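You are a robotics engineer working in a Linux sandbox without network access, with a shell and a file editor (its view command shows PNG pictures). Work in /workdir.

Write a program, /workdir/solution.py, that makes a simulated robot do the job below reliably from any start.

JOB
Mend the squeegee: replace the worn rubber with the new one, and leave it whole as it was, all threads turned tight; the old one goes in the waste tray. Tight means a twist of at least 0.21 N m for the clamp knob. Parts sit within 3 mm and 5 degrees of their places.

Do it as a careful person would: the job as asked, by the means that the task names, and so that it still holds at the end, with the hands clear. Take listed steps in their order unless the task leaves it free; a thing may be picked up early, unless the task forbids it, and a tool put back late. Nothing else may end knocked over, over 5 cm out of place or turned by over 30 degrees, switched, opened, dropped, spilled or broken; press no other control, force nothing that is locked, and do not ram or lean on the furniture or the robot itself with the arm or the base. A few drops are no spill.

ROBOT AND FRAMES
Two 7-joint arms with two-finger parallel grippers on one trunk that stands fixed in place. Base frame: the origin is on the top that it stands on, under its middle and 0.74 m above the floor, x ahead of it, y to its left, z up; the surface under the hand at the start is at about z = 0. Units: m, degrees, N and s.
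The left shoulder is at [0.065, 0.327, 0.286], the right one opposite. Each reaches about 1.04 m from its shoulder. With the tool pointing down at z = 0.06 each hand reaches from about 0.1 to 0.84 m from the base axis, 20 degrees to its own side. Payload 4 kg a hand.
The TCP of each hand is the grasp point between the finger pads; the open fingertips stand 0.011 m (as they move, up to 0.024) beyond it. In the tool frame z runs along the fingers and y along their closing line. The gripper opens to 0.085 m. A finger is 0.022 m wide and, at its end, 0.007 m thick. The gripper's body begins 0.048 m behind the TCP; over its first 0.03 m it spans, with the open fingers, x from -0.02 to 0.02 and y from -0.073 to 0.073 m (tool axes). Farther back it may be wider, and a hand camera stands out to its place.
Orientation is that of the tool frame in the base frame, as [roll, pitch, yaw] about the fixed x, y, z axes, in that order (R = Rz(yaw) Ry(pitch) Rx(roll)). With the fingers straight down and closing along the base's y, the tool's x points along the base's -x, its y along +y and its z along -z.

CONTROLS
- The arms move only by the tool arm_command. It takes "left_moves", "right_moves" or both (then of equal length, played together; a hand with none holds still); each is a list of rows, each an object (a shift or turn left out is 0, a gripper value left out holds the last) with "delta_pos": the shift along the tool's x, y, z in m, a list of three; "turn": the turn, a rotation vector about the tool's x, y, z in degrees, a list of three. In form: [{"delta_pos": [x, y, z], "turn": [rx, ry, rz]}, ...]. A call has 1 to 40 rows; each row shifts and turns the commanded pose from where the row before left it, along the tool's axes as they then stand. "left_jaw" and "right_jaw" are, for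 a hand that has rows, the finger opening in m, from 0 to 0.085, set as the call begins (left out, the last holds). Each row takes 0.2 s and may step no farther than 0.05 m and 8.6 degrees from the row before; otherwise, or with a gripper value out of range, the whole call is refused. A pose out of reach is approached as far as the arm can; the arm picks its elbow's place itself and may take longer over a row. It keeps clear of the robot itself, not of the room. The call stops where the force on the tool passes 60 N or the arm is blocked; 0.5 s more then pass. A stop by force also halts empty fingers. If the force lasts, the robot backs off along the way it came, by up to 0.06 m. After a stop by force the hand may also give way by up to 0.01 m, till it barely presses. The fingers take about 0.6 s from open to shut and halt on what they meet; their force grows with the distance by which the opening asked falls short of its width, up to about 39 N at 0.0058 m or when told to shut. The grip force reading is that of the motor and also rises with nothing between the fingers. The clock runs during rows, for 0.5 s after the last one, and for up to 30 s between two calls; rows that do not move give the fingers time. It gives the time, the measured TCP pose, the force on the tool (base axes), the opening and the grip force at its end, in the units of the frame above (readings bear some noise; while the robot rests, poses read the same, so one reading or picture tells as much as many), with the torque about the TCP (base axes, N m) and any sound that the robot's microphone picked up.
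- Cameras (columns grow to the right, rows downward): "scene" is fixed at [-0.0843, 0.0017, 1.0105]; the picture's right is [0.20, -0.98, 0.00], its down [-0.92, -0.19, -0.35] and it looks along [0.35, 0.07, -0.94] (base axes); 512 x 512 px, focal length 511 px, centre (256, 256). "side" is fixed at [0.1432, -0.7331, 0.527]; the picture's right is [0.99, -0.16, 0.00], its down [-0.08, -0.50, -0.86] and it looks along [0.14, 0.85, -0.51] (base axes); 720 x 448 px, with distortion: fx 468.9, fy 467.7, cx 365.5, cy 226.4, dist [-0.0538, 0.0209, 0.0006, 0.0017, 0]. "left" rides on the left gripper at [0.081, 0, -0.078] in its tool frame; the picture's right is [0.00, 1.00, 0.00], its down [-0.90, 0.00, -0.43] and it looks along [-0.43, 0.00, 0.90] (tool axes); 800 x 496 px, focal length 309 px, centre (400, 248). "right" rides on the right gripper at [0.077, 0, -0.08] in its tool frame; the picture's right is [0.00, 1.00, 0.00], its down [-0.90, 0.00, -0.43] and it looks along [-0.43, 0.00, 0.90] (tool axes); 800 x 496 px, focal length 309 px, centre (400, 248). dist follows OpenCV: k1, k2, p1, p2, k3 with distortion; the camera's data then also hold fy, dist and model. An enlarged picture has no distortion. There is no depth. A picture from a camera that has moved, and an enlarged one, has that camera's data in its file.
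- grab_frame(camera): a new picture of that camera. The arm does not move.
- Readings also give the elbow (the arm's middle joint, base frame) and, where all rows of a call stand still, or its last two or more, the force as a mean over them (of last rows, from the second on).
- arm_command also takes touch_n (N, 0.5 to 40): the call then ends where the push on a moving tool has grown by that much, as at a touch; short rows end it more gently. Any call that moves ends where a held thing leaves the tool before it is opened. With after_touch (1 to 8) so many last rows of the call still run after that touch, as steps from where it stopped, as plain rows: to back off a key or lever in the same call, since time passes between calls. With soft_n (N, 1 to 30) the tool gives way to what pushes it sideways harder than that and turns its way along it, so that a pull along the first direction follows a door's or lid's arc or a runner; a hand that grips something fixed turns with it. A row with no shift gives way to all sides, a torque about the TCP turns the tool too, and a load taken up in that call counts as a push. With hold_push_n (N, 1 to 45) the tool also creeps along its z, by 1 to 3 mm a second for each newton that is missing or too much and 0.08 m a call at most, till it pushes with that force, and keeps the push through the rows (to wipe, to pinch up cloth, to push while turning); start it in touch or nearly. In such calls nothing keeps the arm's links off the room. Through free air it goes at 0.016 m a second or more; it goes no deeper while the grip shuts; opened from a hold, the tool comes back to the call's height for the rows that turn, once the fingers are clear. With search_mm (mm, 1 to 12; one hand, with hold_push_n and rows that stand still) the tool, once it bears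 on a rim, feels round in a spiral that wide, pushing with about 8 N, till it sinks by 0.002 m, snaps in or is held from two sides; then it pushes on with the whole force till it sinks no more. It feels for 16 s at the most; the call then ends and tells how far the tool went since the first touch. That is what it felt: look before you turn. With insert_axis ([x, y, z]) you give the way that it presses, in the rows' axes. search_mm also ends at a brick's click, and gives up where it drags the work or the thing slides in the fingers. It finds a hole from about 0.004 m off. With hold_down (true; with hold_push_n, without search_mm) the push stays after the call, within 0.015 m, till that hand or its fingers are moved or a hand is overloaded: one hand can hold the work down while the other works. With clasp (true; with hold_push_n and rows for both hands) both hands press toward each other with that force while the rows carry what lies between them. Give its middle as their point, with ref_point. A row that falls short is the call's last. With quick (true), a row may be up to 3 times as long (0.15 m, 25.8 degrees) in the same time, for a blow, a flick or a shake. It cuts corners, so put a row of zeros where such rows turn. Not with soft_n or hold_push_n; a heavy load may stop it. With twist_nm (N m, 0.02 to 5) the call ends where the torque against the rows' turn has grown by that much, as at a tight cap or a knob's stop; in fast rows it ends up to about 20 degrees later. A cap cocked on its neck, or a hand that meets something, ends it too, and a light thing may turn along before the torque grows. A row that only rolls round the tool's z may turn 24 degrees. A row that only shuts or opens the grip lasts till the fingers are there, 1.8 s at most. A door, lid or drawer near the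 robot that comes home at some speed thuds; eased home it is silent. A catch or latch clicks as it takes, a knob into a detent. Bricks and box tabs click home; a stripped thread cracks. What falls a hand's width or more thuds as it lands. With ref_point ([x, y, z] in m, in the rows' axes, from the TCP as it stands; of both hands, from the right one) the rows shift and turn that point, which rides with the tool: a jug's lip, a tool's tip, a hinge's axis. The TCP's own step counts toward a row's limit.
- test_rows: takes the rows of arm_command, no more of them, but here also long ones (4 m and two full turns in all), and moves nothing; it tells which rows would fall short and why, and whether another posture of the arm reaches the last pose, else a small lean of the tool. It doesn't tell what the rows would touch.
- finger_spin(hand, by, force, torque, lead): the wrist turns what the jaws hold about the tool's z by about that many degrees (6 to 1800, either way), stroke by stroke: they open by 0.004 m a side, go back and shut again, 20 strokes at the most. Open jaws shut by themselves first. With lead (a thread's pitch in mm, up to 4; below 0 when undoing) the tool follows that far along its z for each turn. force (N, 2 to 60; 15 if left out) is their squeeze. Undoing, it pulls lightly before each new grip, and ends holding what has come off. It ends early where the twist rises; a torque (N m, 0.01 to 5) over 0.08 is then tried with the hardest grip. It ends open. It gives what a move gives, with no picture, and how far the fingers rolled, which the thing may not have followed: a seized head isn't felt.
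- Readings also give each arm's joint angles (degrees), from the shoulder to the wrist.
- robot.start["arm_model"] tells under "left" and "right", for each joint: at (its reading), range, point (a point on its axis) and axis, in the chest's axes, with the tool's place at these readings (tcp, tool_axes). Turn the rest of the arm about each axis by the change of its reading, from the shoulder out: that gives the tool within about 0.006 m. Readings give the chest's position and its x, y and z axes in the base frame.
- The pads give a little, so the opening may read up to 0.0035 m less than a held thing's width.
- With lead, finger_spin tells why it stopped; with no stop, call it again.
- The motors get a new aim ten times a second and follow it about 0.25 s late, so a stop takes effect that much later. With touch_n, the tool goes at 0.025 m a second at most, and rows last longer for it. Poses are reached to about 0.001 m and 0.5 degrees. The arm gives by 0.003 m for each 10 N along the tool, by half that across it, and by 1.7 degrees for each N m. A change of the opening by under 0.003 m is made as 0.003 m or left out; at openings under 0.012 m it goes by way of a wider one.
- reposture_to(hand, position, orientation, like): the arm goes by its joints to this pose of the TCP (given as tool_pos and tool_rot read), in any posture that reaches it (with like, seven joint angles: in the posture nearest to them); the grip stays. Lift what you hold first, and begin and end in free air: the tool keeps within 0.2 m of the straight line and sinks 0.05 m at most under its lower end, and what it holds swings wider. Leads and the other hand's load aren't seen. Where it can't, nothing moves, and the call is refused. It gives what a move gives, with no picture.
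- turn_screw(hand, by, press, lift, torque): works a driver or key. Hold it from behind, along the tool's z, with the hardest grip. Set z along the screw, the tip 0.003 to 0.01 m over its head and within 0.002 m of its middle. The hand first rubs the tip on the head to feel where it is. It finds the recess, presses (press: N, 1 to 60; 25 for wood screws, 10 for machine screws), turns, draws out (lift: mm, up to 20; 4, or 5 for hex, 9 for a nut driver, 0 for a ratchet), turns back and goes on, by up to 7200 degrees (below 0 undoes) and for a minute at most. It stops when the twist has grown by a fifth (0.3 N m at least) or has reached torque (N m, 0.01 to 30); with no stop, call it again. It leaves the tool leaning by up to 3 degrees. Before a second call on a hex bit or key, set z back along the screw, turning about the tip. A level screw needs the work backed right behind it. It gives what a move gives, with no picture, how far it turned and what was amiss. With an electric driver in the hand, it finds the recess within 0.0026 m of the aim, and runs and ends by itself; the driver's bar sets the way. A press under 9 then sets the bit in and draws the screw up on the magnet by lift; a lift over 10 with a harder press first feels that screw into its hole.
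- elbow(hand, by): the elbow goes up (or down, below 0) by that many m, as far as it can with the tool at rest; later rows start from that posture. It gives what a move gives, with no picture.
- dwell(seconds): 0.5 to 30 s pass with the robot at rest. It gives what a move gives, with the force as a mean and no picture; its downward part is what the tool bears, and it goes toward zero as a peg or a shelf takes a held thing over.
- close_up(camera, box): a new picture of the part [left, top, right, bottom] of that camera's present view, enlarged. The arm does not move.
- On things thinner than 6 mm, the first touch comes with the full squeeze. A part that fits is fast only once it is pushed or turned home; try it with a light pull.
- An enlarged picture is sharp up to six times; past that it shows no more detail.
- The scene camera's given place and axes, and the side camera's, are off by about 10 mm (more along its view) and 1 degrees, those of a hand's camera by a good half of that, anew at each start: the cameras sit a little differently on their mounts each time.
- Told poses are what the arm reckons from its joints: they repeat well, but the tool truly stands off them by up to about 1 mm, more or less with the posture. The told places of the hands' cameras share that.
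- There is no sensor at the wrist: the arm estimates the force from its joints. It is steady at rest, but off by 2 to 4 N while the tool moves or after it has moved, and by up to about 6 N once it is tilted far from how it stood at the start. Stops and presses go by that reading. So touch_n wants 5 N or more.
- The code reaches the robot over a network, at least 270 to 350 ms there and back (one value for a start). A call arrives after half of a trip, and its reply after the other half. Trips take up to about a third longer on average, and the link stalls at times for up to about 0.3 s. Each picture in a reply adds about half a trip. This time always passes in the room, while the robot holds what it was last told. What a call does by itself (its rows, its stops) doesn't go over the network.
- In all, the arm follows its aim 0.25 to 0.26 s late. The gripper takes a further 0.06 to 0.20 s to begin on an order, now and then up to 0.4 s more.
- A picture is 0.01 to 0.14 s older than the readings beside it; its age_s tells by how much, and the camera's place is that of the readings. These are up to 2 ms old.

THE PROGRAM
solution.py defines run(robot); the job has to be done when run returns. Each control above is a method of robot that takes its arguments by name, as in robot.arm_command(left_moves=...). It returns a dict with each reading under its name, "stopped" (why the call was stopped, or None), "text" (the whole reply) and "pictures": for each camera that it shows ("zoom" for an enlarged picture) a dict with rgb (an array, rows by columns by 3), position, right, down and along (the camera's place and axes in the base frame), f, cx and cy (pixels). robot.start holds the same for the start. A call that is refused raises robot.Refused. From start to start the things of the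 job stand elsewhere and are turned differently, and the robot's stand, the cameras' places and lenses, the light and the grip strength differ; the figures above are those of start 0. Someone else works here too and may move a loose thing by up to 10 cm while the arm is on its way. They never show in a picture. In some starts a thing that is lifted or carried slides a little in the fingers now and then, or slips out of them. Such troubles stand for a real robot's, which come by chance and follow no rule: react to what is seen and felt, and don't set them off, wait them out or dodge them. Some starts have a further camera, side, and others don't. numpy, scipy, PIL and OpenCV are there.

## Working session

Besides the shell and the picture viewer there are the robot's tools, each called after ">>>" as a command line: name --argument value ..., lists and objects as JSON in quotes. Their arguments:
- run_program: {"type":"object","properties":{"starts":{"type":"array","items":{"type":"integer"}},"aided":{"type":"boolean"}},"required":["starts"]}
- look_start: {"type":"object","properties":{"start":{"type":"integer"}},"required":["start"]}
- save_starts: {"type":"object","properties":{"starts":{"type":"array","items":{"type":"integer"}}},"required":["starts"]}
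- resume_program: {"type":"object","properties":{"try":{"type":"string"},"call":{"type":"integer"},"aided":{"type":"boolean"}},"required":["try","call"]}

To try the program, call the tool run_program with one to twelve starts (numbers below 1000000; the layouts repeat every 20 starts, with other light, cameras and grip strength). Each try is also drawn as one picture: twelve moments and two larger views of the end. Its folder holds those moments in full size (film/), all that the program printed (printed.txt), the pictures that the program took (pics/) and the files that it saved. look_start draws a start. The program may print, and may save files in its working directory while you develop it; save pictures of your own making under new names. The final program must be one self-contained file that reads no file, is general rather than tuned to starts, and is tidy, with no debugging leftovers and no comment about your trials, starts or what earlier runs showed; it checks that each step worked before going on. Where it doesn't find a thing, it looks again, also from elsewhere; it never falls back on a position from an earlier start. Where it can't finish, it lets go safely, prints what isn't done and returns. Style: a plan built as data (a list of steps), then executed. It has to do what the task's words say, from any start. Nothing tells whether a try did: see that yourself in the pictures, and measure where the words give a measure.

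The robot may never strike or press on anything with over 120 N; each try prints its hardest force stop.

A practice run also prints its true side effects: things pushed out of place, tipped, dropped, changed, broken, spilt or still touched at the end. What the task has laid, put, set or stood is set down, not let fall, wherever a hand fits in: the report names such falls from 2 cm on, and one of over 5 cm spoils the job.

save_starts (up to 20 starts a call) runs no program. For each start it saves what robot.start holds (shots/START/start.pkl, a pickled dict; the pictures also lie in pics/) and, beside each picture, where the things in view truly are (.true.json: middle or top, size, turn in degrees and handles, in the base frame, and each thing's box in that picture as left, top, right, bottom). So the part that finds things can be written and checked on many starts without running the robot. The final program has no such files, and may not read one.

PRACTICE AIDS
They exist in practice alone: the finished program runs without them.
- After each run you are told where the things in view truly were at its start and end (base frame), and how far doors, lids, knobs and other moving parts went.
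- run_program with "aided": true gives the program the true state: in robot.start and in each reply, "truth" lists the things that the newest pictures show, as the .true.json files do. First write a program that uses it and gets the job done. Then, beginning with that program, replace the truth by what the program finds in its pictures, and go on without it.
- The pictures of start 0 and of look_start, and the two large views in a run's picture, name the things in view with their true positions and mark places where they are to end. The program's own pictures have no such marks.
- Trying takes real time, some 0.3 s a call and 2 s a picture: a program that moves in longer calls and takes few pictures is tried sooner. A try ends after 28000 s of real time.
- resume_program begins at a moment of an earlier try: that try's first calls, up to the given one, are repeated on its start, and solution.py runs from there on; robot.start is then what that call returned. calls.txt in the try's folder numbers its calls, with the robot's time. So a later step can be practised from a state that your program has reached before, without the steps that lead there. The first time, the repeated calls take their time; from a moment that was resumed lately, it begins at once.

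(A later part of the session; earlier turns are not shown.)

View /tmp/m0.png

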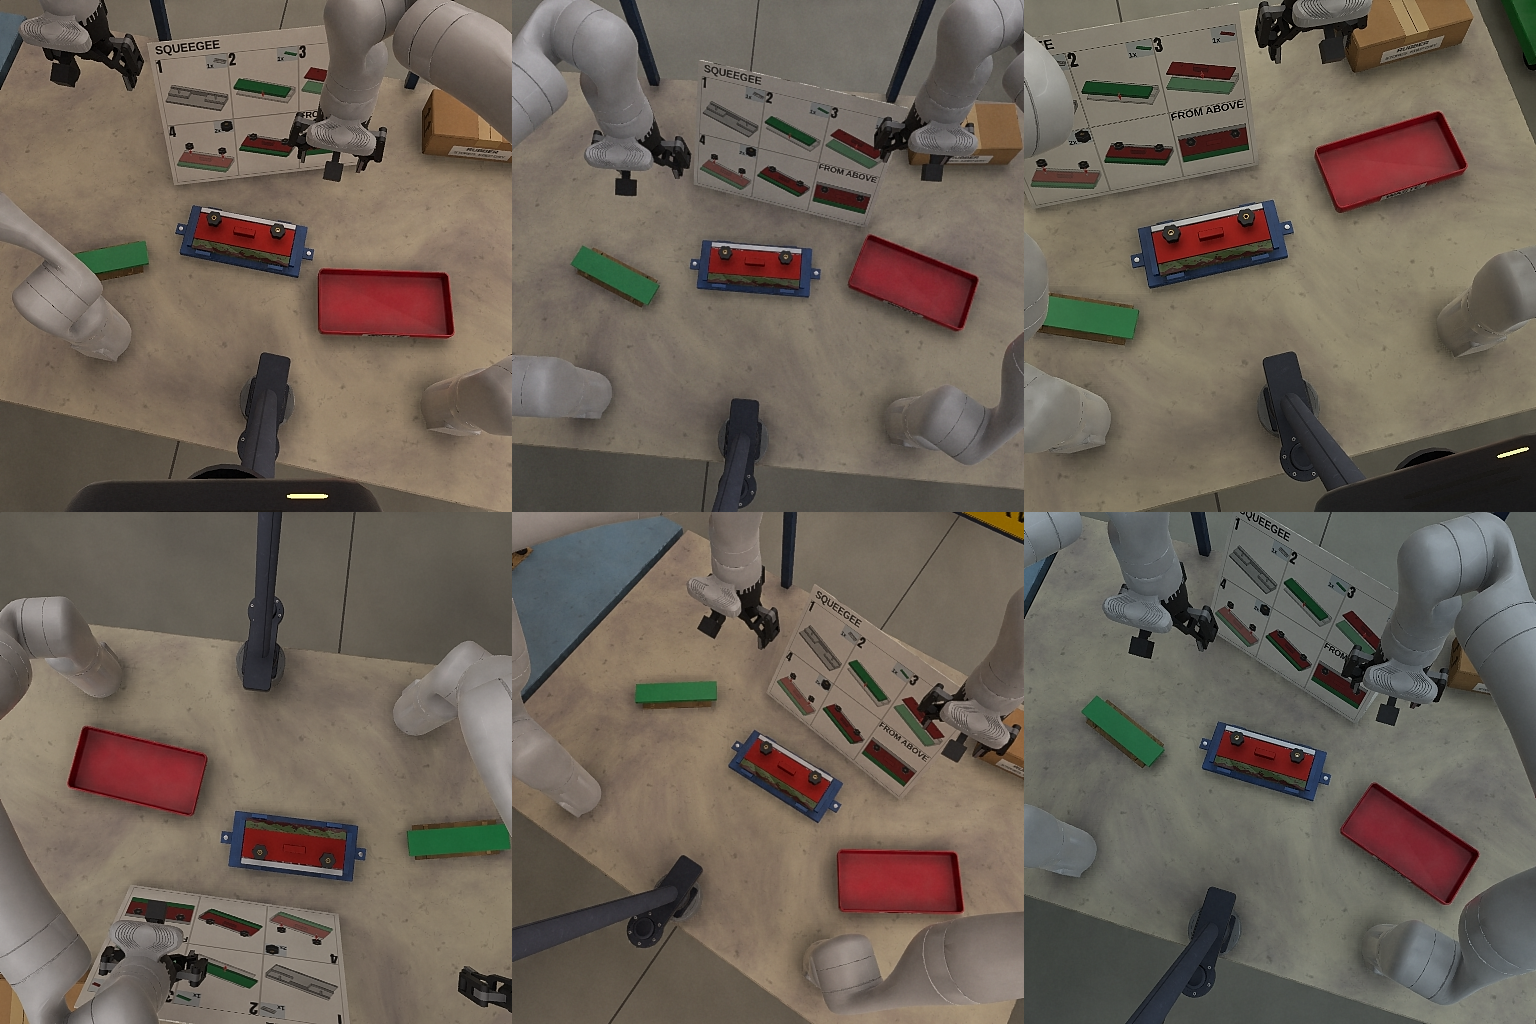

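View /tmp/m6.png

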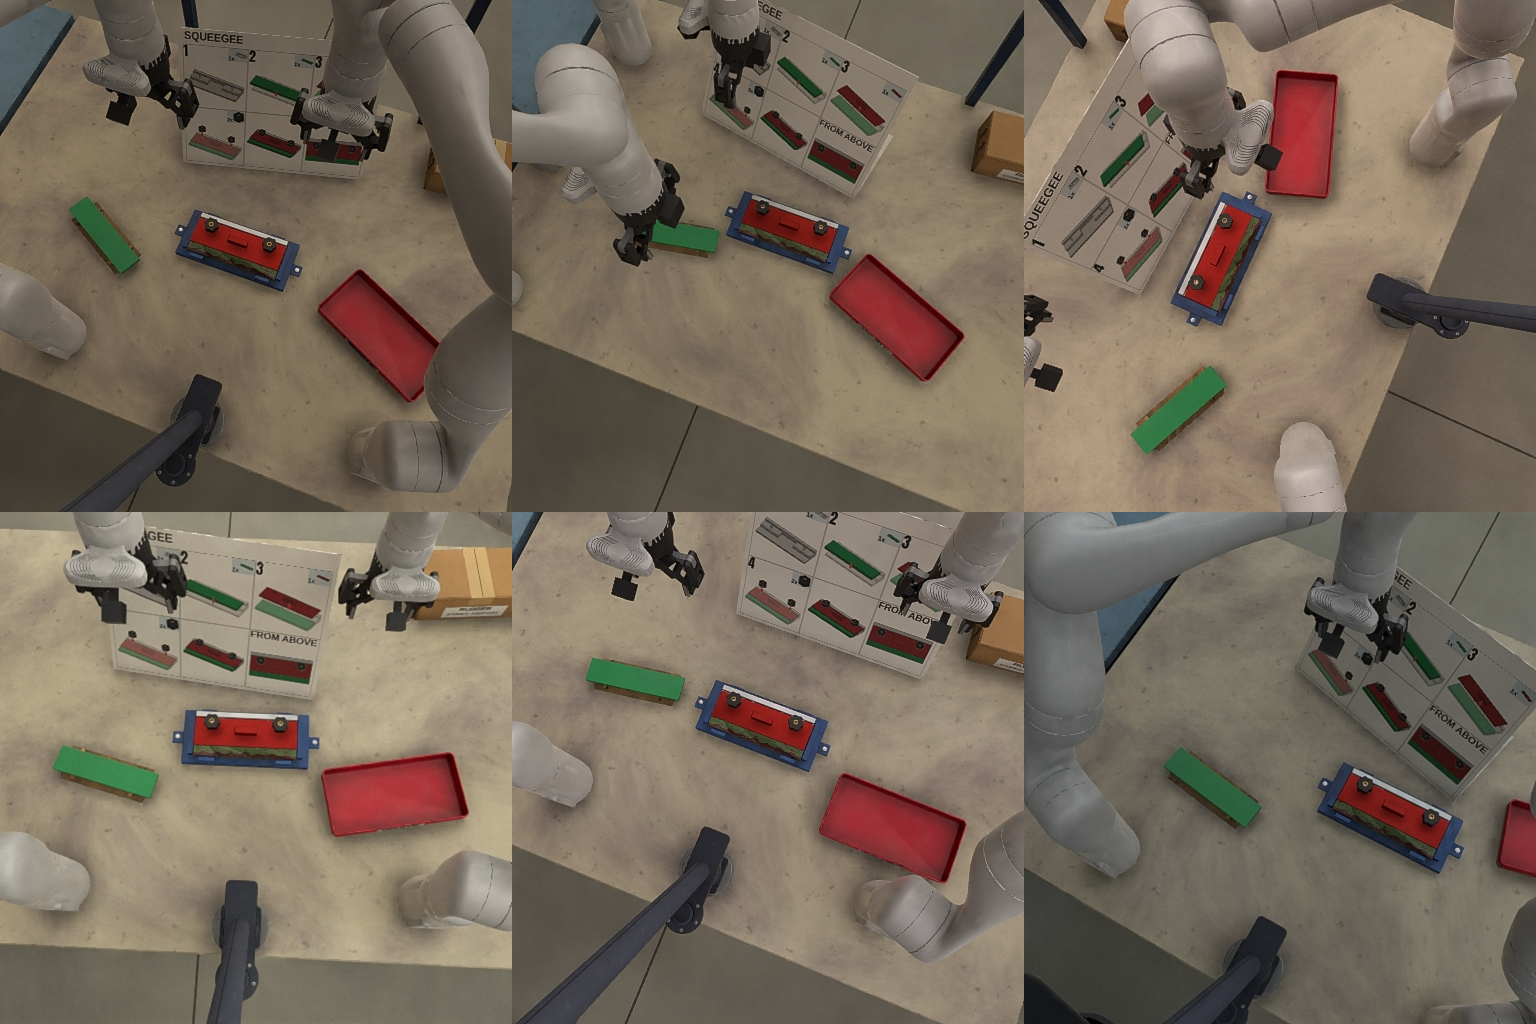

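View /tmp/m12.png

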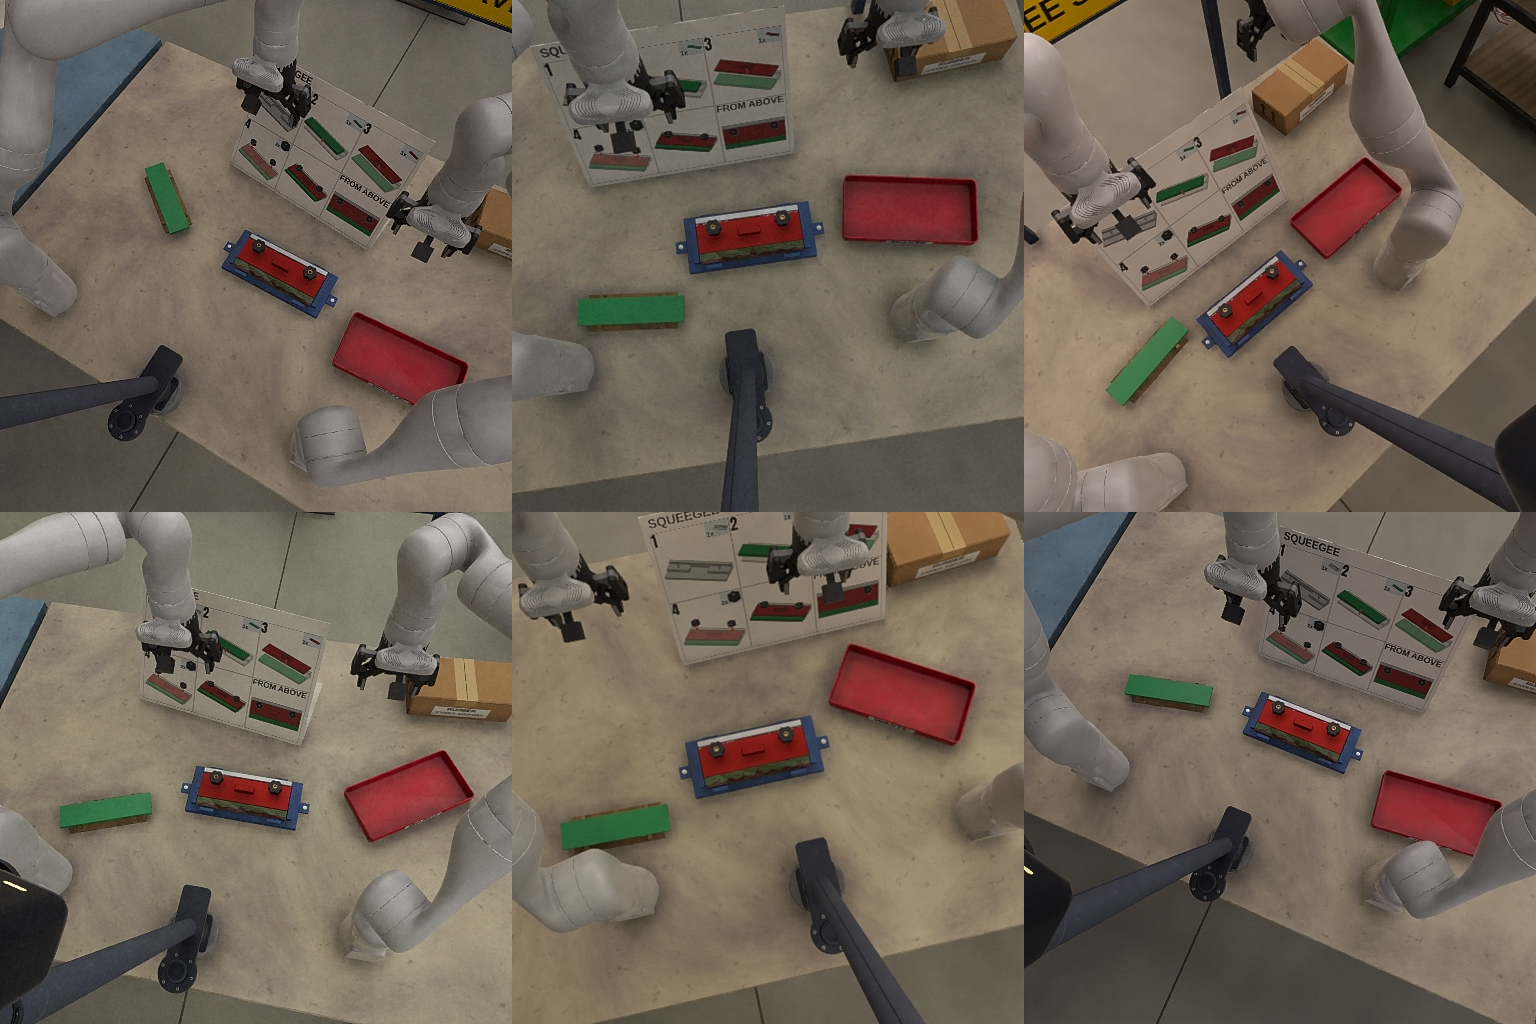

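```bash
mkdir -p /workdir/dev; cd /workdir; cat > dev/lib.py <<'E'
import numpy as np, json
from scipy.spatial.transform import Rotation as Rot
from PIL import Image

def down(yaw_deg):
    """tool straight down; yaw 0 = start pose (tool x along -x)"""
    return Rot.from_euler('z', yaw_deg, degrees=True).as_matrix() @ np.diag([-1., 1., -1.])

class Arm:
    def __init__(s, robot, hand):
        s.robot, s.hand = robot, hand
        s.take(robot.start)
    def take(s, r):
        s.r = r
        s.p = np.array(r[s.hand + '_tool_pos'])
        s.R = Rot.from_euler('xyz', r[s.hand + '_tool_rot'], degrees=True).as_matrix()
        s.w = r[s.hand + '_grip_width']
        s.F = np.array(r[s.hand + '_force'])
        s.T = np.array(r[s.hand + '_ft_torque'])
        s.q = r[s.hand + '_joint angles']
        return r
    def rows(s, pts, step=0.04, turn=8.0):
        p, R = s.p.copy(), s.R.copy(); out = []
        for (p1, R1) in pts:
            p1 = np.array(p1, float)
            if R1 is None: R1 = R
            rv = Rot.from_matrix(R.T @ R1).as_rotvec()
            n = max(1, int(np.ceil(np.linalg.norm(p1 - p) / step)), int(np.ceil(np.degrees(np.linalg.norm(rv)) / turn)))
            d = (p1 - p) / n; dR = Rot.from_rotvec(rv / n).as_matrix()
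            for i in range(n):
                out.append({'delta_pos': (R.T @ d).tolist(), 'turn': np.degrees(rv / n).tolist()})
                R = R @ dR
            p = p1
        return out
    def go(s, p, R=None, jaw=None, step=0.04, **kw):
        rows = s.rows([(p, R)], step)
        while rows:
            a = {s.hand + '_moves': rows[:40]}; rows = rows[40:]
            if jaw is not None: a[s.hand + '_jaw'] = jaw
            r = s.take(s.robot.arm_command(**a, **kw))
            if r['stopped']: break
        s.log('go')
        return r
    def jaw(s, w):
        r = s.take(s.robot.arm_command(**{s.hand + '_moves': [{'delta_pos': [0, 0, 0]}], s.hand + '_jaw': w}))
        s.log('jaw'); return r
    def log(s, tag):
        r = s.r
        print(tag, s.hand, 't', r['t'], 'p', s.p, 'rot', r[s.hand + '_tool_rot'], 'F', s.F, 'T', s.T, 'w', s.w, 'gf', r[s.hand + '_gripper_force'], 'q', s.q, 'stop', r['stopped'])
def extra(r):
    keys = ('t:', 'left_', 'right_', 'chest')
    return ' | '.join(l for l in r['text'].split('\n') if not l.startswith(keys))
E
cat > dev/p1.py <<'E'
def run(robot):
    A = Arm(robot, 'right'); B = Arm(robot, 'left')
    r = robot.close_up(camera='scene', box=[180, 55, 400, 235])
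    print(r['text']); print({k:(v if k!='pictures' else list(v)) for k,v in r.items() if k!='text'})
    r = A.go([0.40, 0.01, 0.2], down(0))
    print(r['text']); print(list(r['pictures']))
    r = A.go([0.40, 0.01, 0.13], down(0))
    r = robot.grab_frame(camera='right')
    r = robot.close_up(camera='right', box=[200, 100, 600, 348])
    r = robot.close_up(camera='side', box=[280, 150, 480, 290])
    r = A.go([0.38, 0.01, 0.13], down(90))
    r = robot.grab_frame(camera='right')
    print(r.get('truth'))
E
cat dev/lib.py dev/p1.py > solution.py
```

```text
(no output)
```

>>> run_program --starts '[1]' --aided true

```text
start 1: the program ran to its end; ended at 10 s after 8 calls; force stops 0; side effects: none; picture: runs/002_start1/film.png
truly, at the start (base frame, m): new rubber middle [0.316, 0.317, 0.019], turned -113.0 degrees; clamp bar middle [0.364, 0.01, 0.04], turned -90.0 degrees; clamp knob middle [0.378, 0.076, 0.045], turned -90.0 degrees; clamp knob middle [0.378, -0.056, 0.045], turned -90.0 degrees; worn rubber middle [0.34, 0.01, 0.025], turned -90.0 degrees; waste top [0.355, -0.339, 0.004], turned -109.0 degrees; squeegee leaflet middle [0.612, -0.05, 0.133], turned -101.0 degrees; squeegee holder middle [0.37, 0.01, 0.032], turned -90.0 degrees; waste tray middle [0.355, -0.339, 0.015], turned -109.0 degrees; ribbed rest middle [0.316, 0.317, 0.007], turned -113.0 degrees; carton middle [0.72, -0.45, 0.04], turned -85.0 degrees
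truly, at the end (base frame, m): new rubber middle [0.316, 0.317, 0.019], turned -113.0 degrees; clamp bar middle [0.364, 0.01, 0.04], turned -90.0 degrees; clamp knob middle [0.378, 0.076, 0.045], turned -90.0 degrees; clamp knob middle [0.378, -0.056, 0.045], turned -90.0 degrees; worn rubber middle [0.34, 0.01, 0.025], turned -90.0 degrees; waste top [0.355, -0.339, 0.004], turned -109.0 degrees; squeegee holder middle [0.37, 0.01, 0.032], turned -90.0 degrees; squeegee leaflet middle [0.612, -0.05, 0.133], turned -101.0 degrees; ribbed rest middle [0.316, 0.317, 0.007], turned -113.0 degrees; waste tray middle [0.355, -0.339, 0.015], turned -109.0 degrees
34.0, 70.6, 106.6] stop None
t: 3.6
left_tool_pos: [0.4216, 0.183, 0.3393]
left_tool_rot: [-180.0, 0.0, 179.9]
left_force: [0.0, 0.0, 0.0]
left_ft_torque: [0.0, 0.0, 0.0]
left_grip_width: 0.0851
left_gripper_force: 0.0
left_joint angles: [-1.9, 13.2, -30.4, 87.4, 6.7, 81.2, 151.2]
left_elbow: [0.153, 0.339, 0.6961]
right_tool_pos: [0.4006, 0.01, 0.2004]
right_tool_rot: [-179.9, 0.0, -179.9]
right_force: [0.6, 0.5, 0.6]
right_ft_torque: [-0.04, -0.01, 0.01]
right_grip_width: 0.0851
right_gripper_force: 0.0
right_joint angles: [13.3, 40.0, -54.9, 87.4, 34.0, 70.6, 106.6]
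right_elbow: [0.3209, -0.277, 0.6122]
right joints allow a turn about the tool's z of: [360.0, -90.0]
chest position: [0.0001, -0.0001, 0.2859]
chest axes: [[1.0, 0.0, 0.0], [0.0, 1.0, 0.0], [0.0, 0.0, 1.0]]
[]
go right t 4.8 p [0.3994 0.0096 0.1298] rot [-179.9, 0.0, -179.9] F [ 1.   0.  -0.2] T [-0.13 -0.12  0.12] w 0.0851 gf 0.0 q [15.2, 44.7, -50.9, 93.4, 38.7, 61.1, 102.5] stop None
go right t 9.7 p [0.3799 0.0103 0.1294] rot [179.8, 0.3, -90.1] F [ 0.9 -0.2 -1. ] T [0.03 0.08 0.14] w 0.0851 gf 0.0 q [7.5, 57.1, -75.0, 96.0, 57.2, 73.8, 175.5] stop None
[{'name': 'new rubber', 'centre': [0.316, 0.317, 0.019], 'size': [0.2, 0.05, 0.01], 'yaw': -113.0, 'tilt': 0, 'foot_top_z': [0.014, 0.024]}, {'name': 'clamp bar', 'centre': [0.364, 0.01, 0.04], 'size': [0.2, 0.057, 0.021], 'yaw': -90.0, 'tilt': 0, 'foot_top_z': [0.029, 0.05]}, {'name': 'clamp knob', 'centre': [0.378, 0.076, 0.045], 'size': [0.031, 0.03, 0.021], 'yaw': -90.0, 'tilt': 0, 'foot_top_z': [0.034, 0.055]}, {'name': 'clamp knob', 'centre': [0.378, -0.056, 0.045], 'size': [0.031, 0.03, 0.021], 'yaw': -90.0, 'tilt': 0, 'foot_top_z': [0.034, 0.055]}, {'name': 'worn rubber', 'centre': [0.34, 0.01, 0.025], 'size': [0.2, 0.05, 0.01], 'yaw': -90.0, 'tilt': 0, 'foot_top_z': [0.02, 0.029]}, {'name': 'waste', 'top': [0.355, -0.339, 0.004], 'size': [0.254, 0.124], 'yaw': -109.0}, {'name': 'squeegee holder', 'centre': [0.37, 0.01, 0.032], 'size': [0.2, 0.07, 0.035], 'yaw': -90.0, 'tilt': 0, 'foot_top_z': [0.014, 0.049]}, {'name': 'squeegee leaflet', 'centre': [0.612, -0.05, 0.133], 'size': [0.42, 0.193, 0.265], 'yaw': -101.0, 'tilt': 0, 'foot_top_z': [0.0, 0.265]}, {'name': 'ribbed rest', 'centre': [0.316, 0.317, 0.007], 'size': [0.17, 0.07, 0.014], 'yaw': -113.0, 'tilt': 0, 'foot_top_z': [0.0, 0.014]}, {'name': 'waste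 tray', 'centre': [0.355, -0.339, 0.015], 'size': [0.26, 0.13, 0.03], 'yaw': -109.0, 'tilt': 0, 'foot_top_z': [0.0, 0.03]}]
```

```bash
cd /workdir; ls runs/002_start1 runs/002_start1/pics; cat runs/002_start1/calls.txt; head -c 1500 runs/002_start1/printed.txt; cat runs/002_start1/pics/*zoom*.json
```

```text
runs/002_start1:
calls.txt
film
film.png
pics
printed.txt
solution.py

runs/002_start1/pics:
000_left.json
000_left.png
000_right.json
000_right.png
000_scene.json
000_scene.png
000_side.json
000_side.png
001_zoom.json
001_zoom.png
004_right.json
004_right.png
006_zoom.json
006_zoom.png
007_zoom.json
007_zoom.png
009_right.json
009_right.png
1 0.2 s close_up
2 3.6 s arm_command
3 4.8 s arm_command
4 5.2 s grab_frame
5 5.7 s close_up
6 6.2 s close_up
7 9.7 s arm_command
8 10.1 s grab_frame
2.33 times; it has an f, cx and cy of its own
{'stopped': None, '2.33 times; it has an f, cx and cy of its own': '', 'truth': [{'name': 'new rubber', 'centre': [0.316, 0.317, 0.019], 'size': [0.2, 0.05, 0.01], 'yaw': -113.0, 'tilt': 0, 'foot_top_z': [0.014, 0.024]}, {'name': 'clamp bar', 'centre': [0.364, 0.01, 0.04], 'size': [0.2, 0.057, 0.021], 'yaw': -90.0, 'tilt': 0, 'foot_top_z': [0.029, 0.05]}, {'name': 'clamp knob', 'centre': [0.378, 0.076, 0.045], 'size': [0.031, 0.03, 0.021], 'yaw': -90.0, 'tilt': 0, 'foot_top_z': [0.034, 0.055]}, {'name': 'clamp knob', 'centre': [0.378, -0.056, 0.045], 'size': [0.031, 0.03, 0.021], 'yaw': -90.0, 'tilt': 0, 'foot_top_z': [0.034, 0.055]}, {'name': 'worn rubber', 'centre': [0.34, 0.01, 0.025], 'size': [0.2, 0.05, 0.01], 'yaw': -90.0, 'tilt': 0, 'foot_top_z': [0.02, 0.029]}, {'name': 'waste', 'top': [0.355, -0.339, 0.004], 'size': [0.254, 0.124], 'yaw': -109.0}, {'name': 'squeegee leaflet', 'centre': [0.612, -0.05, 0.133], 'size': [0.42, 0.193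, 0.265], 'yaw': -101.0, 'tilt': 0, 'foot_top_z': [0.0, 0.265]}, {'name': 'squeegee holder', 'centre': [0.37, 0.01, 0.032], 'size': [0.2, 0.07, 0.035], 'yaw': -90.0, 'tilt': 0, 'foot_top_z': [0.014, 0.049]}, {'name': 'waste tray', 'centre': [0.355, -0.339, 0.015], 'size': [0.26, 0.13, 0.03], 'yaw': -109.0, 'tilt': 0, 'foot_top_z': [0.0, 0.03]}, {'name': 'ribbed rest', 'centre': [0.316, 0.317, 0.007], 'size': [0.17, 0.07, 0.014], 'yaw': -113.0, 'tilt': 0, 'foot_top_z': [0.0, 0.014]}, {'name': 'carto{"position": [0.0315, -0.0476, 1.0893], "right": [0.0876, -0.9962, 0.0], "down": [-0.9499, -0.0836, -0.3011], "along": [0.3, 0.0264, -0.9536], "f": 1188.9, "cx": 176.9, "cy": 514.3, "age_s": 0.103}{"position": [0.3226, 0.0098, 0.2098], "right": [-0.0004, 1.0, -0.0006], "down": [0.9027, 0.0006, 0.4304], "along": [0.4303, -0.0004, -0.9027], "f": 617.8, "cx": 400.0, "cy": 296.0, "age_s": 0.083}{"position": [-0.0502, 0.8197, 0.387], "right": [-0.9149, -0.4036, 0.0], "down": [-0.1295, 0.2936, -0.9471], "along": [0.3823, -0.8665, -0.3209], "f": 1705.5, "cx": 313.6, "cy": 245.6, "age_s": 0.108}
```

View /workdir/runs/002_start1/pics/001_zoom.png

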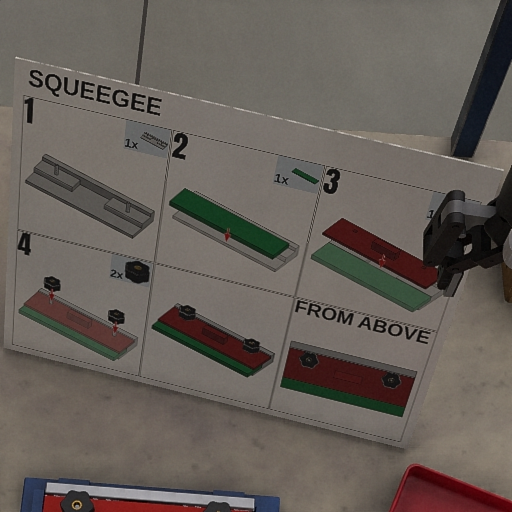

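View /workdir/runs/002_start1/pics/006_zoom.png

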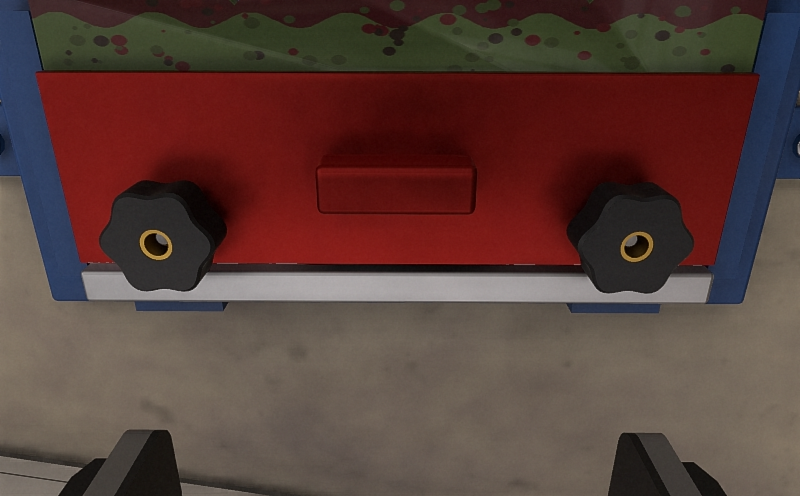

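View /workdir/runs/002_start1/pics/007_zoom.png

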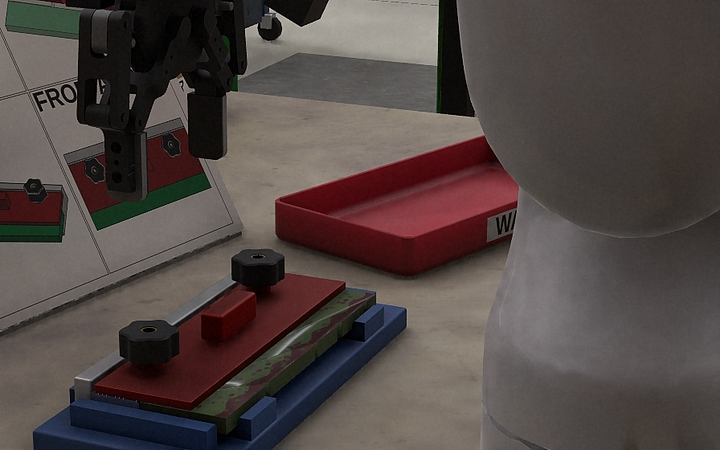

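View /workdir/runs/002_start1/pics/009_right.png

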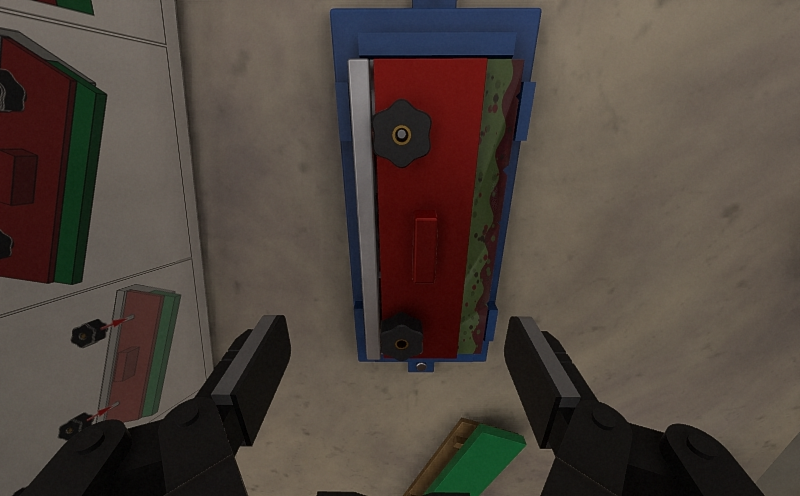

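```bash
cd /workdir; cat > dev/p2.py <<'E'
def tr(r, name):
    return [t for t in r['truth'] if t['name']==name]
def run(robot):
    A = Arm(robot, 'right'); B = Arm(robot, 'left')
    A.go([0.378, -0.056, 0.12], down(0), jaw=0.05)
    A.go([0.378, -0.056, 0.064], down(0), step=0.02, touch_n=8)
    r = robot.grab_frame(camera='right')
    r = robot.close_up(camera='side', box=[300, 170, 440, 270])
    A.jaw(0.0)
    r = robot.grab_frame(camera='right'); print(tr(r,'clamp knob'))
    for i in range(8):
        r = A.take(robot.finger_spin(hand='right', by=-720, force=30, lead=-1.0, torque=0.6))
        A.log('spin'); print(extra(r))
        r = robot.grab_frame(camera='right'); print(tr(r,'clamp knob'))
        if A.w < 0.033: break
    r = robot.close_up(camera='side', box=[300, 170, 440, 270])
E
cat dev/lib.py dev/p2.py > solution.py
```

```text
(no output)
```

>>> run_program --starts '[1]' --aided true

```text
start 1: the program ran to its end; ended at 249 s after 15 calls; force stops 0; side effects: clamp knob is still touched; picture: runs/003_start1/film.png
truly, at the start (base frame, m): new rubber middle [0.316, 0.317, 0.019], turned -113.0 degrees; clamp bar middle [0.364, 0.01, 0.04], turned -90.0 degrees; clamp knob middle [0.378, 0.076, 0.045], turned -90.0 degrees; clamp knob middle [0.378, -0.056, 0.045], turned -90.0 degrees; worn rubber middle [0.34, 0.01, 0.025], turned -90.0 degrees; waste top [0.355, -0.339, 0.004], turned -109.0 degrees; squeegee leaflet middle [0.612, -0.05, 0.133], turned -101.0 degrees; squeegee holder middle [0.37, 0.01, 0.032], turned -90.0 degrees; waste tray middle [0.355, -0.339, 0.015], turned -109.0 degrees; ribbed rest middle [0.316, 0.317, 0.007], turned -113.0 degrees; carton middle [0.72, -0.45, 0.04], turned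 -85.0 degrees
truly, at the end (base frame, m): new rubber middle [0.316, 0.317, 0.019], turned -113.0 degrees; clamp bar middle [0.363, 0.009, 0.04], turned -90.0 degrees; clamp knob middle [0.377, 0.075, 0.045], turned -90.0 degrees; clamp knob middle [0.377, -0.057, 0.056], turned 170.0 degrees; worn rubber middle [0.339, 0.009, 0.025], turned -90.0 degrees; waste top [0.355, -0.339, 0.004], turned -109.0 degrees; squeegee holder middle [0.37, 0.009, 0.032], turned -90.0 degrees; squeegee leaflet middle [0.612, -0.05, 0.133], turned -101.0 degrees; waste tray middle [0.355, -0.339, 0.015], turned -109.0 degrees; ribbed rest middle [0.316, 0.317, 0.007], turned -113.0 degrees
.09  0.12] w 0.0307 gf 37.9 q [10.0, 44.7, -46.7, 109.3, 45.0, 46.0, 98.4] stop None
[{'name': 'clamp knob', 'centre': [0.378, 0.076, 0.045], 'size': [0.031, 0.03, 0.021], 'yaw': -90.0, 'tilt': 0, 'foot_top_z': [0.034, 0.055]}, {'name': 'clamp knob', 'centre': [0.378, -0.056, 0.045], 'size': [0.031, 0.03, 0.021], 'yaw': -90.0, 'tilt': 0, 'foot_top_z': [0.034, 0.055]}]
spin right t 79.5 p [ 0.3778 -0.0566  0.0662] rot [-180.0, -0.6, 179.8] F [ 1.2  0.  -0.9] T [ 0.02 -0.12  0.13] w 0.0459 gf 0.1 q [10.1, 44.6, -46.4, 108.8, 43.6, 46.6, 99.5] stop None
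fingers rolled: -720.0 | strokes: 5
[{'name': 'clamp knob', 'centre': [0.378, 0.076, 0.045], 'size': [0.031, 0.03, 0.021], 'yaw': -90.0, 'tilt': 0, 'foot_top_z': [0.034, 0.055]}, {'name': 'clamp knob', 'centre': [0.378, -0.056, 0.047], 'size': [0.031, 0.03, 0.021], 'yaw': -90.0, 'tilt': 0, 'foot_top_z': [0.036, 0.057]}]
spin right t 151.8 p [ 0.3775 -0.0568  0.0687] rot [-179.0, -0.7, 179.7] F [-0.6  0.  -1.2] T [ 0.01 -0.28  0.04] w 0.0459 gf 0.1 q [11.0, 44.4, -46.0, 107.9, 42.8, 48.0, 99.9] stop None
fingers rolled: -720.0 | strokes: 5
[{'name': 'clamp knob', 'centre': [0.378, 0.076, 0.045], 'size': [0.031, 0.03, 0.021], 'yaw': -90.0, 'tilt': 0, 'foot_top_z': [0.034, 0.055]}, {'name': 'clamp knob', 'centre': [0.378, -0.056, 0.049], 'size': [0.031, 0.03, 0.021], 'yaw': -90.0, 'tilt': 0, 'foot_top_z': [0.038, 0.059]}]
spin right t 225.6 p [ 0.3782 -0.0569  0.0712] rot [-179.2, -0.6, 179.8] F [0.3 0.1 0. ] T [-0.02 -0.16  0.14] w 0.0459 gf 0.0 q [11.0, 43.9, -45.6, 108.0, 42.2, 47.8, 100.6] stop None
fingers rolled: -720.0 | strokes: 5
[{'name': 'clamp knob', 'centre': [0.378, 0.075, 0.045], 'size': [0.031, 0.03, 0.021], 'yaw': -90.0, 'tilt': 0, 'foot_top_z': [0.034, 0.055]}, {'name': 'clamp knob', 'centre': [0.378, -0.057, 0.051], 'size': [0.031, 0.03, 0.021], 'yaw': -90.0, 'tilt': 0, 'foot_top_z': [0.04, 0.061]}]
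spin right t 247.7 p [ 0.3774 -0.0559  0.0769] rot [179.5, -0.7, -100.2] F [ 0.8 -0.6 -2.1] T [ 0.04 -0.08  0.02] w 0.0307 gf 37.6 q [2.3, 53.1, -64.2, 107.5, 56.3, 59.7, 168.4] stop it has come off its thread and is still held
fingers rolled: -260.0 | strokes: 2 | stopped: it has come off its thread and is still held
[{'name': 'clamp knob', 'centre': [0.377, 0.075, 0.045], 'size': [0.031, 0.03, 0.021], 'yaw': -90.0, 'tilt': 0, 'foot_top_z': [0.034, 0.055]}, {'name': 'clamp knob', 'centre': [0.377, -0.057, 0.056], 'size': [0.031, 0.03, 0.021], 'yaw': 170.0, 'tilt': 2, 'foot_top_z': [0.045, 0.067]}]
```

```bash
cd /workdir; ls runs/003_start1/pics | grep png; head -5 runs/003_start1/printed.txt | cut -c1-250; cat > dev/mont.py <<'E'
import sys
from PIL import Image
# usage: mont.py out cols scale file[:l,t,r,b] ...
out, cols, sc = sys.argv[1], int(sys.argv[2]), float(sys.argv[3])
ims=[]
for a in sys.argv[4:]:
    f,*b=a.split(':'); im=Image.open(f).convert('RGB')
    if b: im=im.crop(tuple(map(int,b[0].split(','))))
    ims.append(im.resize((int(im.width*sc),int(im.height*sc)),Image.LANCZOS))
w=max(i.width for i in ims); h=max(i.height for i in ims)
M=Image.new('RGB',(w*cols,h*((len(ims)+cols-1)//cols)))
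for i,im in enumerate(ims): M.paste(im,((i%cols)*w,(i//cols)*h))
M.save(out)
E
cd runs/003_start1/pics; z=$(ls *zoom.png); r=$(ls *right.png | tail -1); r0=$(ls *right.png | sed -n 3p); python3 /workdir/dev/mont.py /tmp/a.png 2 0.8 $z $r0 $r
```

```text
000_left.png
000_right.png
000_scene.png
000_side.png
004_right.png
005_zoom.png
007_right.png
010_right.png
013_right.png
016_right.png
019_right.png
020_zoom.png
go right t 2.5 p [ 0.3774 -0.0563  0.1192] rot [-179.8, 0.0, -179.9] F [-0.3  0.7 -0.5] T [-0.09 -0.15  0.17] w 0.0503 gf 0.1 q [6.9, 39.8, -52.0, 106.2, 38.9, 53.8, 103.0] stop None
go right t 5.5 p [ 0.3777 -0.0555  0.0646] rot [-179.9, 0.0, -179.9] F [ 1.4  1.5 -0.2] T [-0.16  0.04  0.05] w 0.0503 gf 0.0 q [10.4, 44.8, -46.5, 109.1, 45.0, 46.5, 98.3] stop None
jaw right t 8.5 p [ 0.3781 -0.0562  0.0648] rot [179.7, 0.0, -179.9] F [ 0.  -0.3 -0.2] T [-0.14 -0.09  0.12] w 0.0307 gf 37.9 q [10.0, 44.7, -46.7, 109.3, 45.0, 46.0, 98.4] stop None
[{'name': 'clamp knob', 'centre': [0.378, 0.076, 0.045], 'size': [0.031, 0.03, 0.021], 'yaw': -90.0, 'tilt': 0, 'foot_top_z': [0.034, 0.055]}, {'name': 'clamp knob', 'centre': [0.378, -0.056, 0.045], 'size': [0.031, 0.03, 0.021], 'yaw': -90.0, 'tilt'
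spin right t 79.5 p [ 0.3778 -0.0566  0.0662] rot [-180.0, -0.6, 179.8] F [ 1.2  0.  -0.9] T [ 0.02 -0.12  0.13] w 0.0459 gf 0.1 q [10.1, 44.6, -46.4, 108.8, 43.6, 46.6, 99.5] stop None
```

View /tmp/a.png

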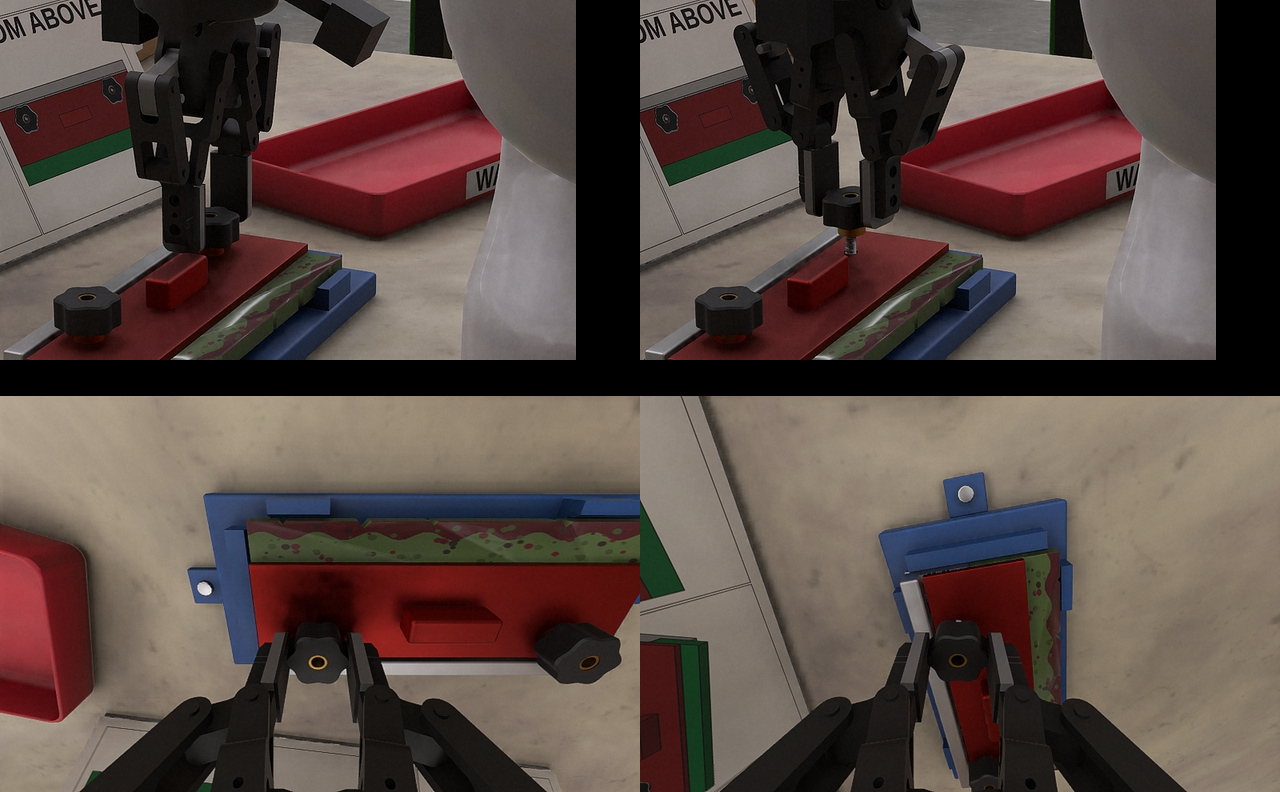

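```bash
cd /workdir; cat > dev/p3.py <<'E'
def tr(r, name):
    return [(t['centre'], t['yaw'], t['tilt']) for t in r['truth'] if t['name']==name]
def run(robot):
    A = Arm(robot, 'right'); B = Arm(robot, 'left')
    A.go(A.p + [0,0,0.03], step=0.01)
    A.go([0.22, -0.1, 0.10], down(0))
    r = robot.close_up(camera='right', box=[320, 200, 480, 330])
    A.go([0.22, -0.1, 0.045], down(0))
    A.go([0.22, -0.1, 0.02], down(0), step=0.002, touch_n=5)
    A.jaw(0.045)
    A.go([0.22, -0.1, 0.10], down(0))
    r = robot.grab_frame(camera='right'); print(tr(r,'clamp knob'))
    A.go([0.377, 0.075, 0.12], down(-60), jaw=0.05)
    A.go([0.377, 0.075, 0.063], down(-60), step=0.02)
    A.jaw(0.0)
    # breakaway torque
    for i in range(6):
        r = A.take(robot.arm_command(right_moves=[{'turn':[0,0,-5]}]*2 + [{'turn':[0,0,0]}]*3)); A.log('turn'); print(extra(r))
    for i in range(3):
        r = A.take(robot.finger_spin(hand='right', by=-1800, force=30, lead=-1.0, torque=0.6))
        A.log('spin'); print(extra(r))
        if r['stopped']: break
    A.go(A.p + [0,0,0.03], step=0.01)
    A.go([0.22, -0.02, 0.10], down(0))
    A.go([0.22, -0.02, 0.045], down(0))
    A.go([0.22, -0.02, 0.02], down(0), step=0.002, touch_n=5)
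    A.jaw(0.045)
    A.go([0.22, -0.02, 0.10], down(0))
    r = robot.grab_frame(camera='right'); print(tr(r,'clamp knob'))
    A.go([0.42, 0.01, 0.13], down(0), jaw=0.085)
    r = robot.close_up(camera='right', box=[200, 60, 600, 308]); print(r['truth'])
    A.go([0.364, 0.01, 0.12], down(90), jaw=0.04)
    A.go([0.364, 0.01, 0.062], down(90), step=0.02)
    A.jaw(0.0)
    r = robot.grab_frame(camera='right')
    A.go([0.364, 0.01, 0.09], down(90), step=0.005)
    r = robot.grab_frame(camera='right')
    r = robot.close_up(camera='side', box=[300, 170, 440, 270])
    A.go([0.15, 0.12, 0.09], down(90))
    A.go([0.15, 0.12, 0.04], down(90))
    A.go([0.15, 0.12, 0.02], down(90), step=0.002, touch_n=5)
    A.jaw(0.04)
    A.go([0.15, 0.12, 0.12], down(90))
    A.go([0.42, 0.01, 0.13], down(0), jaw=0.085)
    r = robot.close_up(camera='right', box=[200, 60, 600, 308]); print(r['truth'])
    r = robot.close_up(camera='side', box=[300, 170, 440, 270])
E
cat dev/lib.py dev/p3.py > solution.py; tail -3 runs/003_start1/calls.txt
```

```text
13 247.7 s finger_spin
14 248.0 s grab_frame
15 248.5 s close_up
```

>>> resume_program --try "runs/003_start1" --call 14 --aided true

```text
start 1: the program ran to its end; ended at 525 s after 44 calls; force stops 0; side effects: none; picture: runs/004_start1/film.png
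truly, at the start (base frame, m): new rubber middle [0.316, 0.317, 0.019], turned -113.0 degrees; clamp bar middle [0.364, 0.01, 0.04], turned -90.0 degrees; clamp knob middle [0.378, 0.076, 0.045], turned -90.0 degrees; clamp knob middle [0.378, -0.056, 0.045], turned -90.0 degrees; worn rubber middle [0.34, 0.01, 0.025], turned -90.0 degrees; waste top [0.355, -0.339, 0.004], turned -109.0 degrees; squeegee leaflet middle [0.612, -0.05, 0.133], turned -101.0 degrees; squeegee holder middle [0.37, 0.01, 0.032], turned -90.0 degrees; waste tray middle [0.355, -0.339, 0.015], turned -109.0 degrees; ribbed rest middle [0.316, 0.317, 0.007], turned -113.0 degrees; carton middle [0.72, -0.45, 0.04], turned -85.0 degrees
truly, at the end (base frame, m): new rubber middle [0.316, 0.317, 0.019], turned -113.0 degrees; clamp bar middle [0.15, 0.12, 0.011], turned -90.0 degrees; clamp knob middle [0.22, -0.019, 0.011], turned -36.0 degrees; clamp knob middle [0.22, -0.099, 0.011], turned 91.0 degrees; worn rubber middle [0.34, 0.011, 0.025], turned -90.0 degrees; waste top [0.355, -0.339, 0.004], turned -109.0 degrees; squeegee holder middle [0.37, 0.011, 0.032], turned -90.0 degrees; squeegee leaflet middle [0.612, -0.05, 0.133], turned -101.0 degrees; ribbed rest middle [0.316, 0.317, 0.007], turned -113.0 degrees; waste tray middle [0.355, -0.339, 0.015], turned -109.0 degrees
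4] w 0.0141 gf 38.2 q [42.2, 54.5, -64.8, 100.2, 55.8, 63.6, 143.8] stop None
go right t 515.6 p [0.1497 0.1199 0.0399] rot [179.7, 0.2, -90.0] F [-0.7  1.1 -1.8] T [-0.22 -0.2   0.16] w 0.0141 gf 37.5 q [43.6, 58.9, -60.6, 102.1, 60.6, 58.4, 141.0] stop None
go right t 517.7 p [0.1502 0.1196 0.0327] rot [179.7, -0.1, -90.1] F [-0.7 -0.6 -2.9] T [ 0.09 -0.26  0.18] w 0.0141 gf 37.5 q [43.9, 59.6, -59.9, 102.0, 61.1, 58.0, 140.8] stop stopped in row 6 (right hand): the force on the tool changed by as much as was asked; the commanded pose now lies on the row's line, as far along as the tool got
jaw right t 519.1 p [0.1503 0.1197 0.033 ] rot [179.7, -0.1, -90.1] F [-0.9 -0.1 -1.1] T [-0.04 -0.27  0.09] w 0.0403 gf 0.1 q [43.9, 59.5, -59.9, 102.0, 61.1, 58.0, 140.8] stop None
go right t 520.6 p [0.1493 0.1201 0.1204] rot [-179.8, 0.2, -90.1] F [-0.7 -0.7 -2.4] T [ 0.06 -0.27  0.07] w 0.0403 gf 0.2 q [41.4, 51.9, -66.8, 98.4, 52.3, 66.5, 146.3] stop None
go right t 523.9 p [0.4207 0.0116 0.1296] rot [-179.9, -0.2, -179.7] F [-0.4 -0.5 -0.3] T [ 0.11 -0.25  0.15] w 0.0851 gf 0.1 q [15.5, 45.7, -48.6, 89.7, 37.2, 62.1, 106.7] stop None
[{'name': 'new rubber', 'centre': [0.316, 0.317, 0.019], 'size': [0.2, 0.05, 0.01], 'yaw': -113.0, 'tilt': 0, 'foot_top_z': [0.014, 0.024]}, {'name': 'clamp bar', 'centre': [0.15, 0.12, 0.011], 'size': [0.2, 0.057, 0.021], 'yaw': -90.0, 'tilt': 0, 'foot_top_z': [0.0, 0.021]}, {'name': 'clamp knob', 'centre': [0.22, -0.019, 0.011], 'size': [0.031, 0.03, 0.021], 'yaw': -36.0, 'tilt': 0, 'foot_top_z': [0.0, 0.021]}, {'name': 'clamp knob', 'centre': [0.22, -0.099, 0.011], 'size': [0.031, 0.03, 0.021], 'yaw': 91.0, 'tilt': 0, 'foot_top_z': [0.0, 0.021]}, {'name': 'worn rubber', 'centre': [0.34, 0.011, 0.025], 'size': [0.2, 0.05, 0.01], 'yaw': -90.0, 'tilt':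 0, 'foot_top_z': [0.02, 0.03]}, {'name': 'waste', 'top': [0.355, -0.339, 0.004], 'size': [0.254, 0.124], 'yaw': -109.0}, {'name': 'squeegee holder', 'centre': [0.37, 0.011, 0.032], 'size': [0.2, 0.07, 0.035], 'yaw': -90.0, 'tilt': 0, 'foot_top_z': [0.014, 0.049]}, {'name': 'squeegee leaflet', 'centre': [0.612, -0.05, 0.133], 'size': [0.42, 0.193, 0.265], 'yaw': -101.0, 'tilt': 0, 'foot_top_z': [0.0, 0.265]}, {'name': 'ribbed rest', 'centre': [0.316, 0.317, 0.007], 'size': [0.17, 0.07, 0.014], 'yaw': -113.0, 'tilt': 0, 'foot_top_z': [0.0, 0.014]}, {'name': 'waste tray', 'centre': [0.355, -0.339, 0.015], 'size': [0.26, 0.13, 0.03], 'yaw': -109.0, 'tilt': 0, 'foot_top_z': [0.0, 0.03]}]
```

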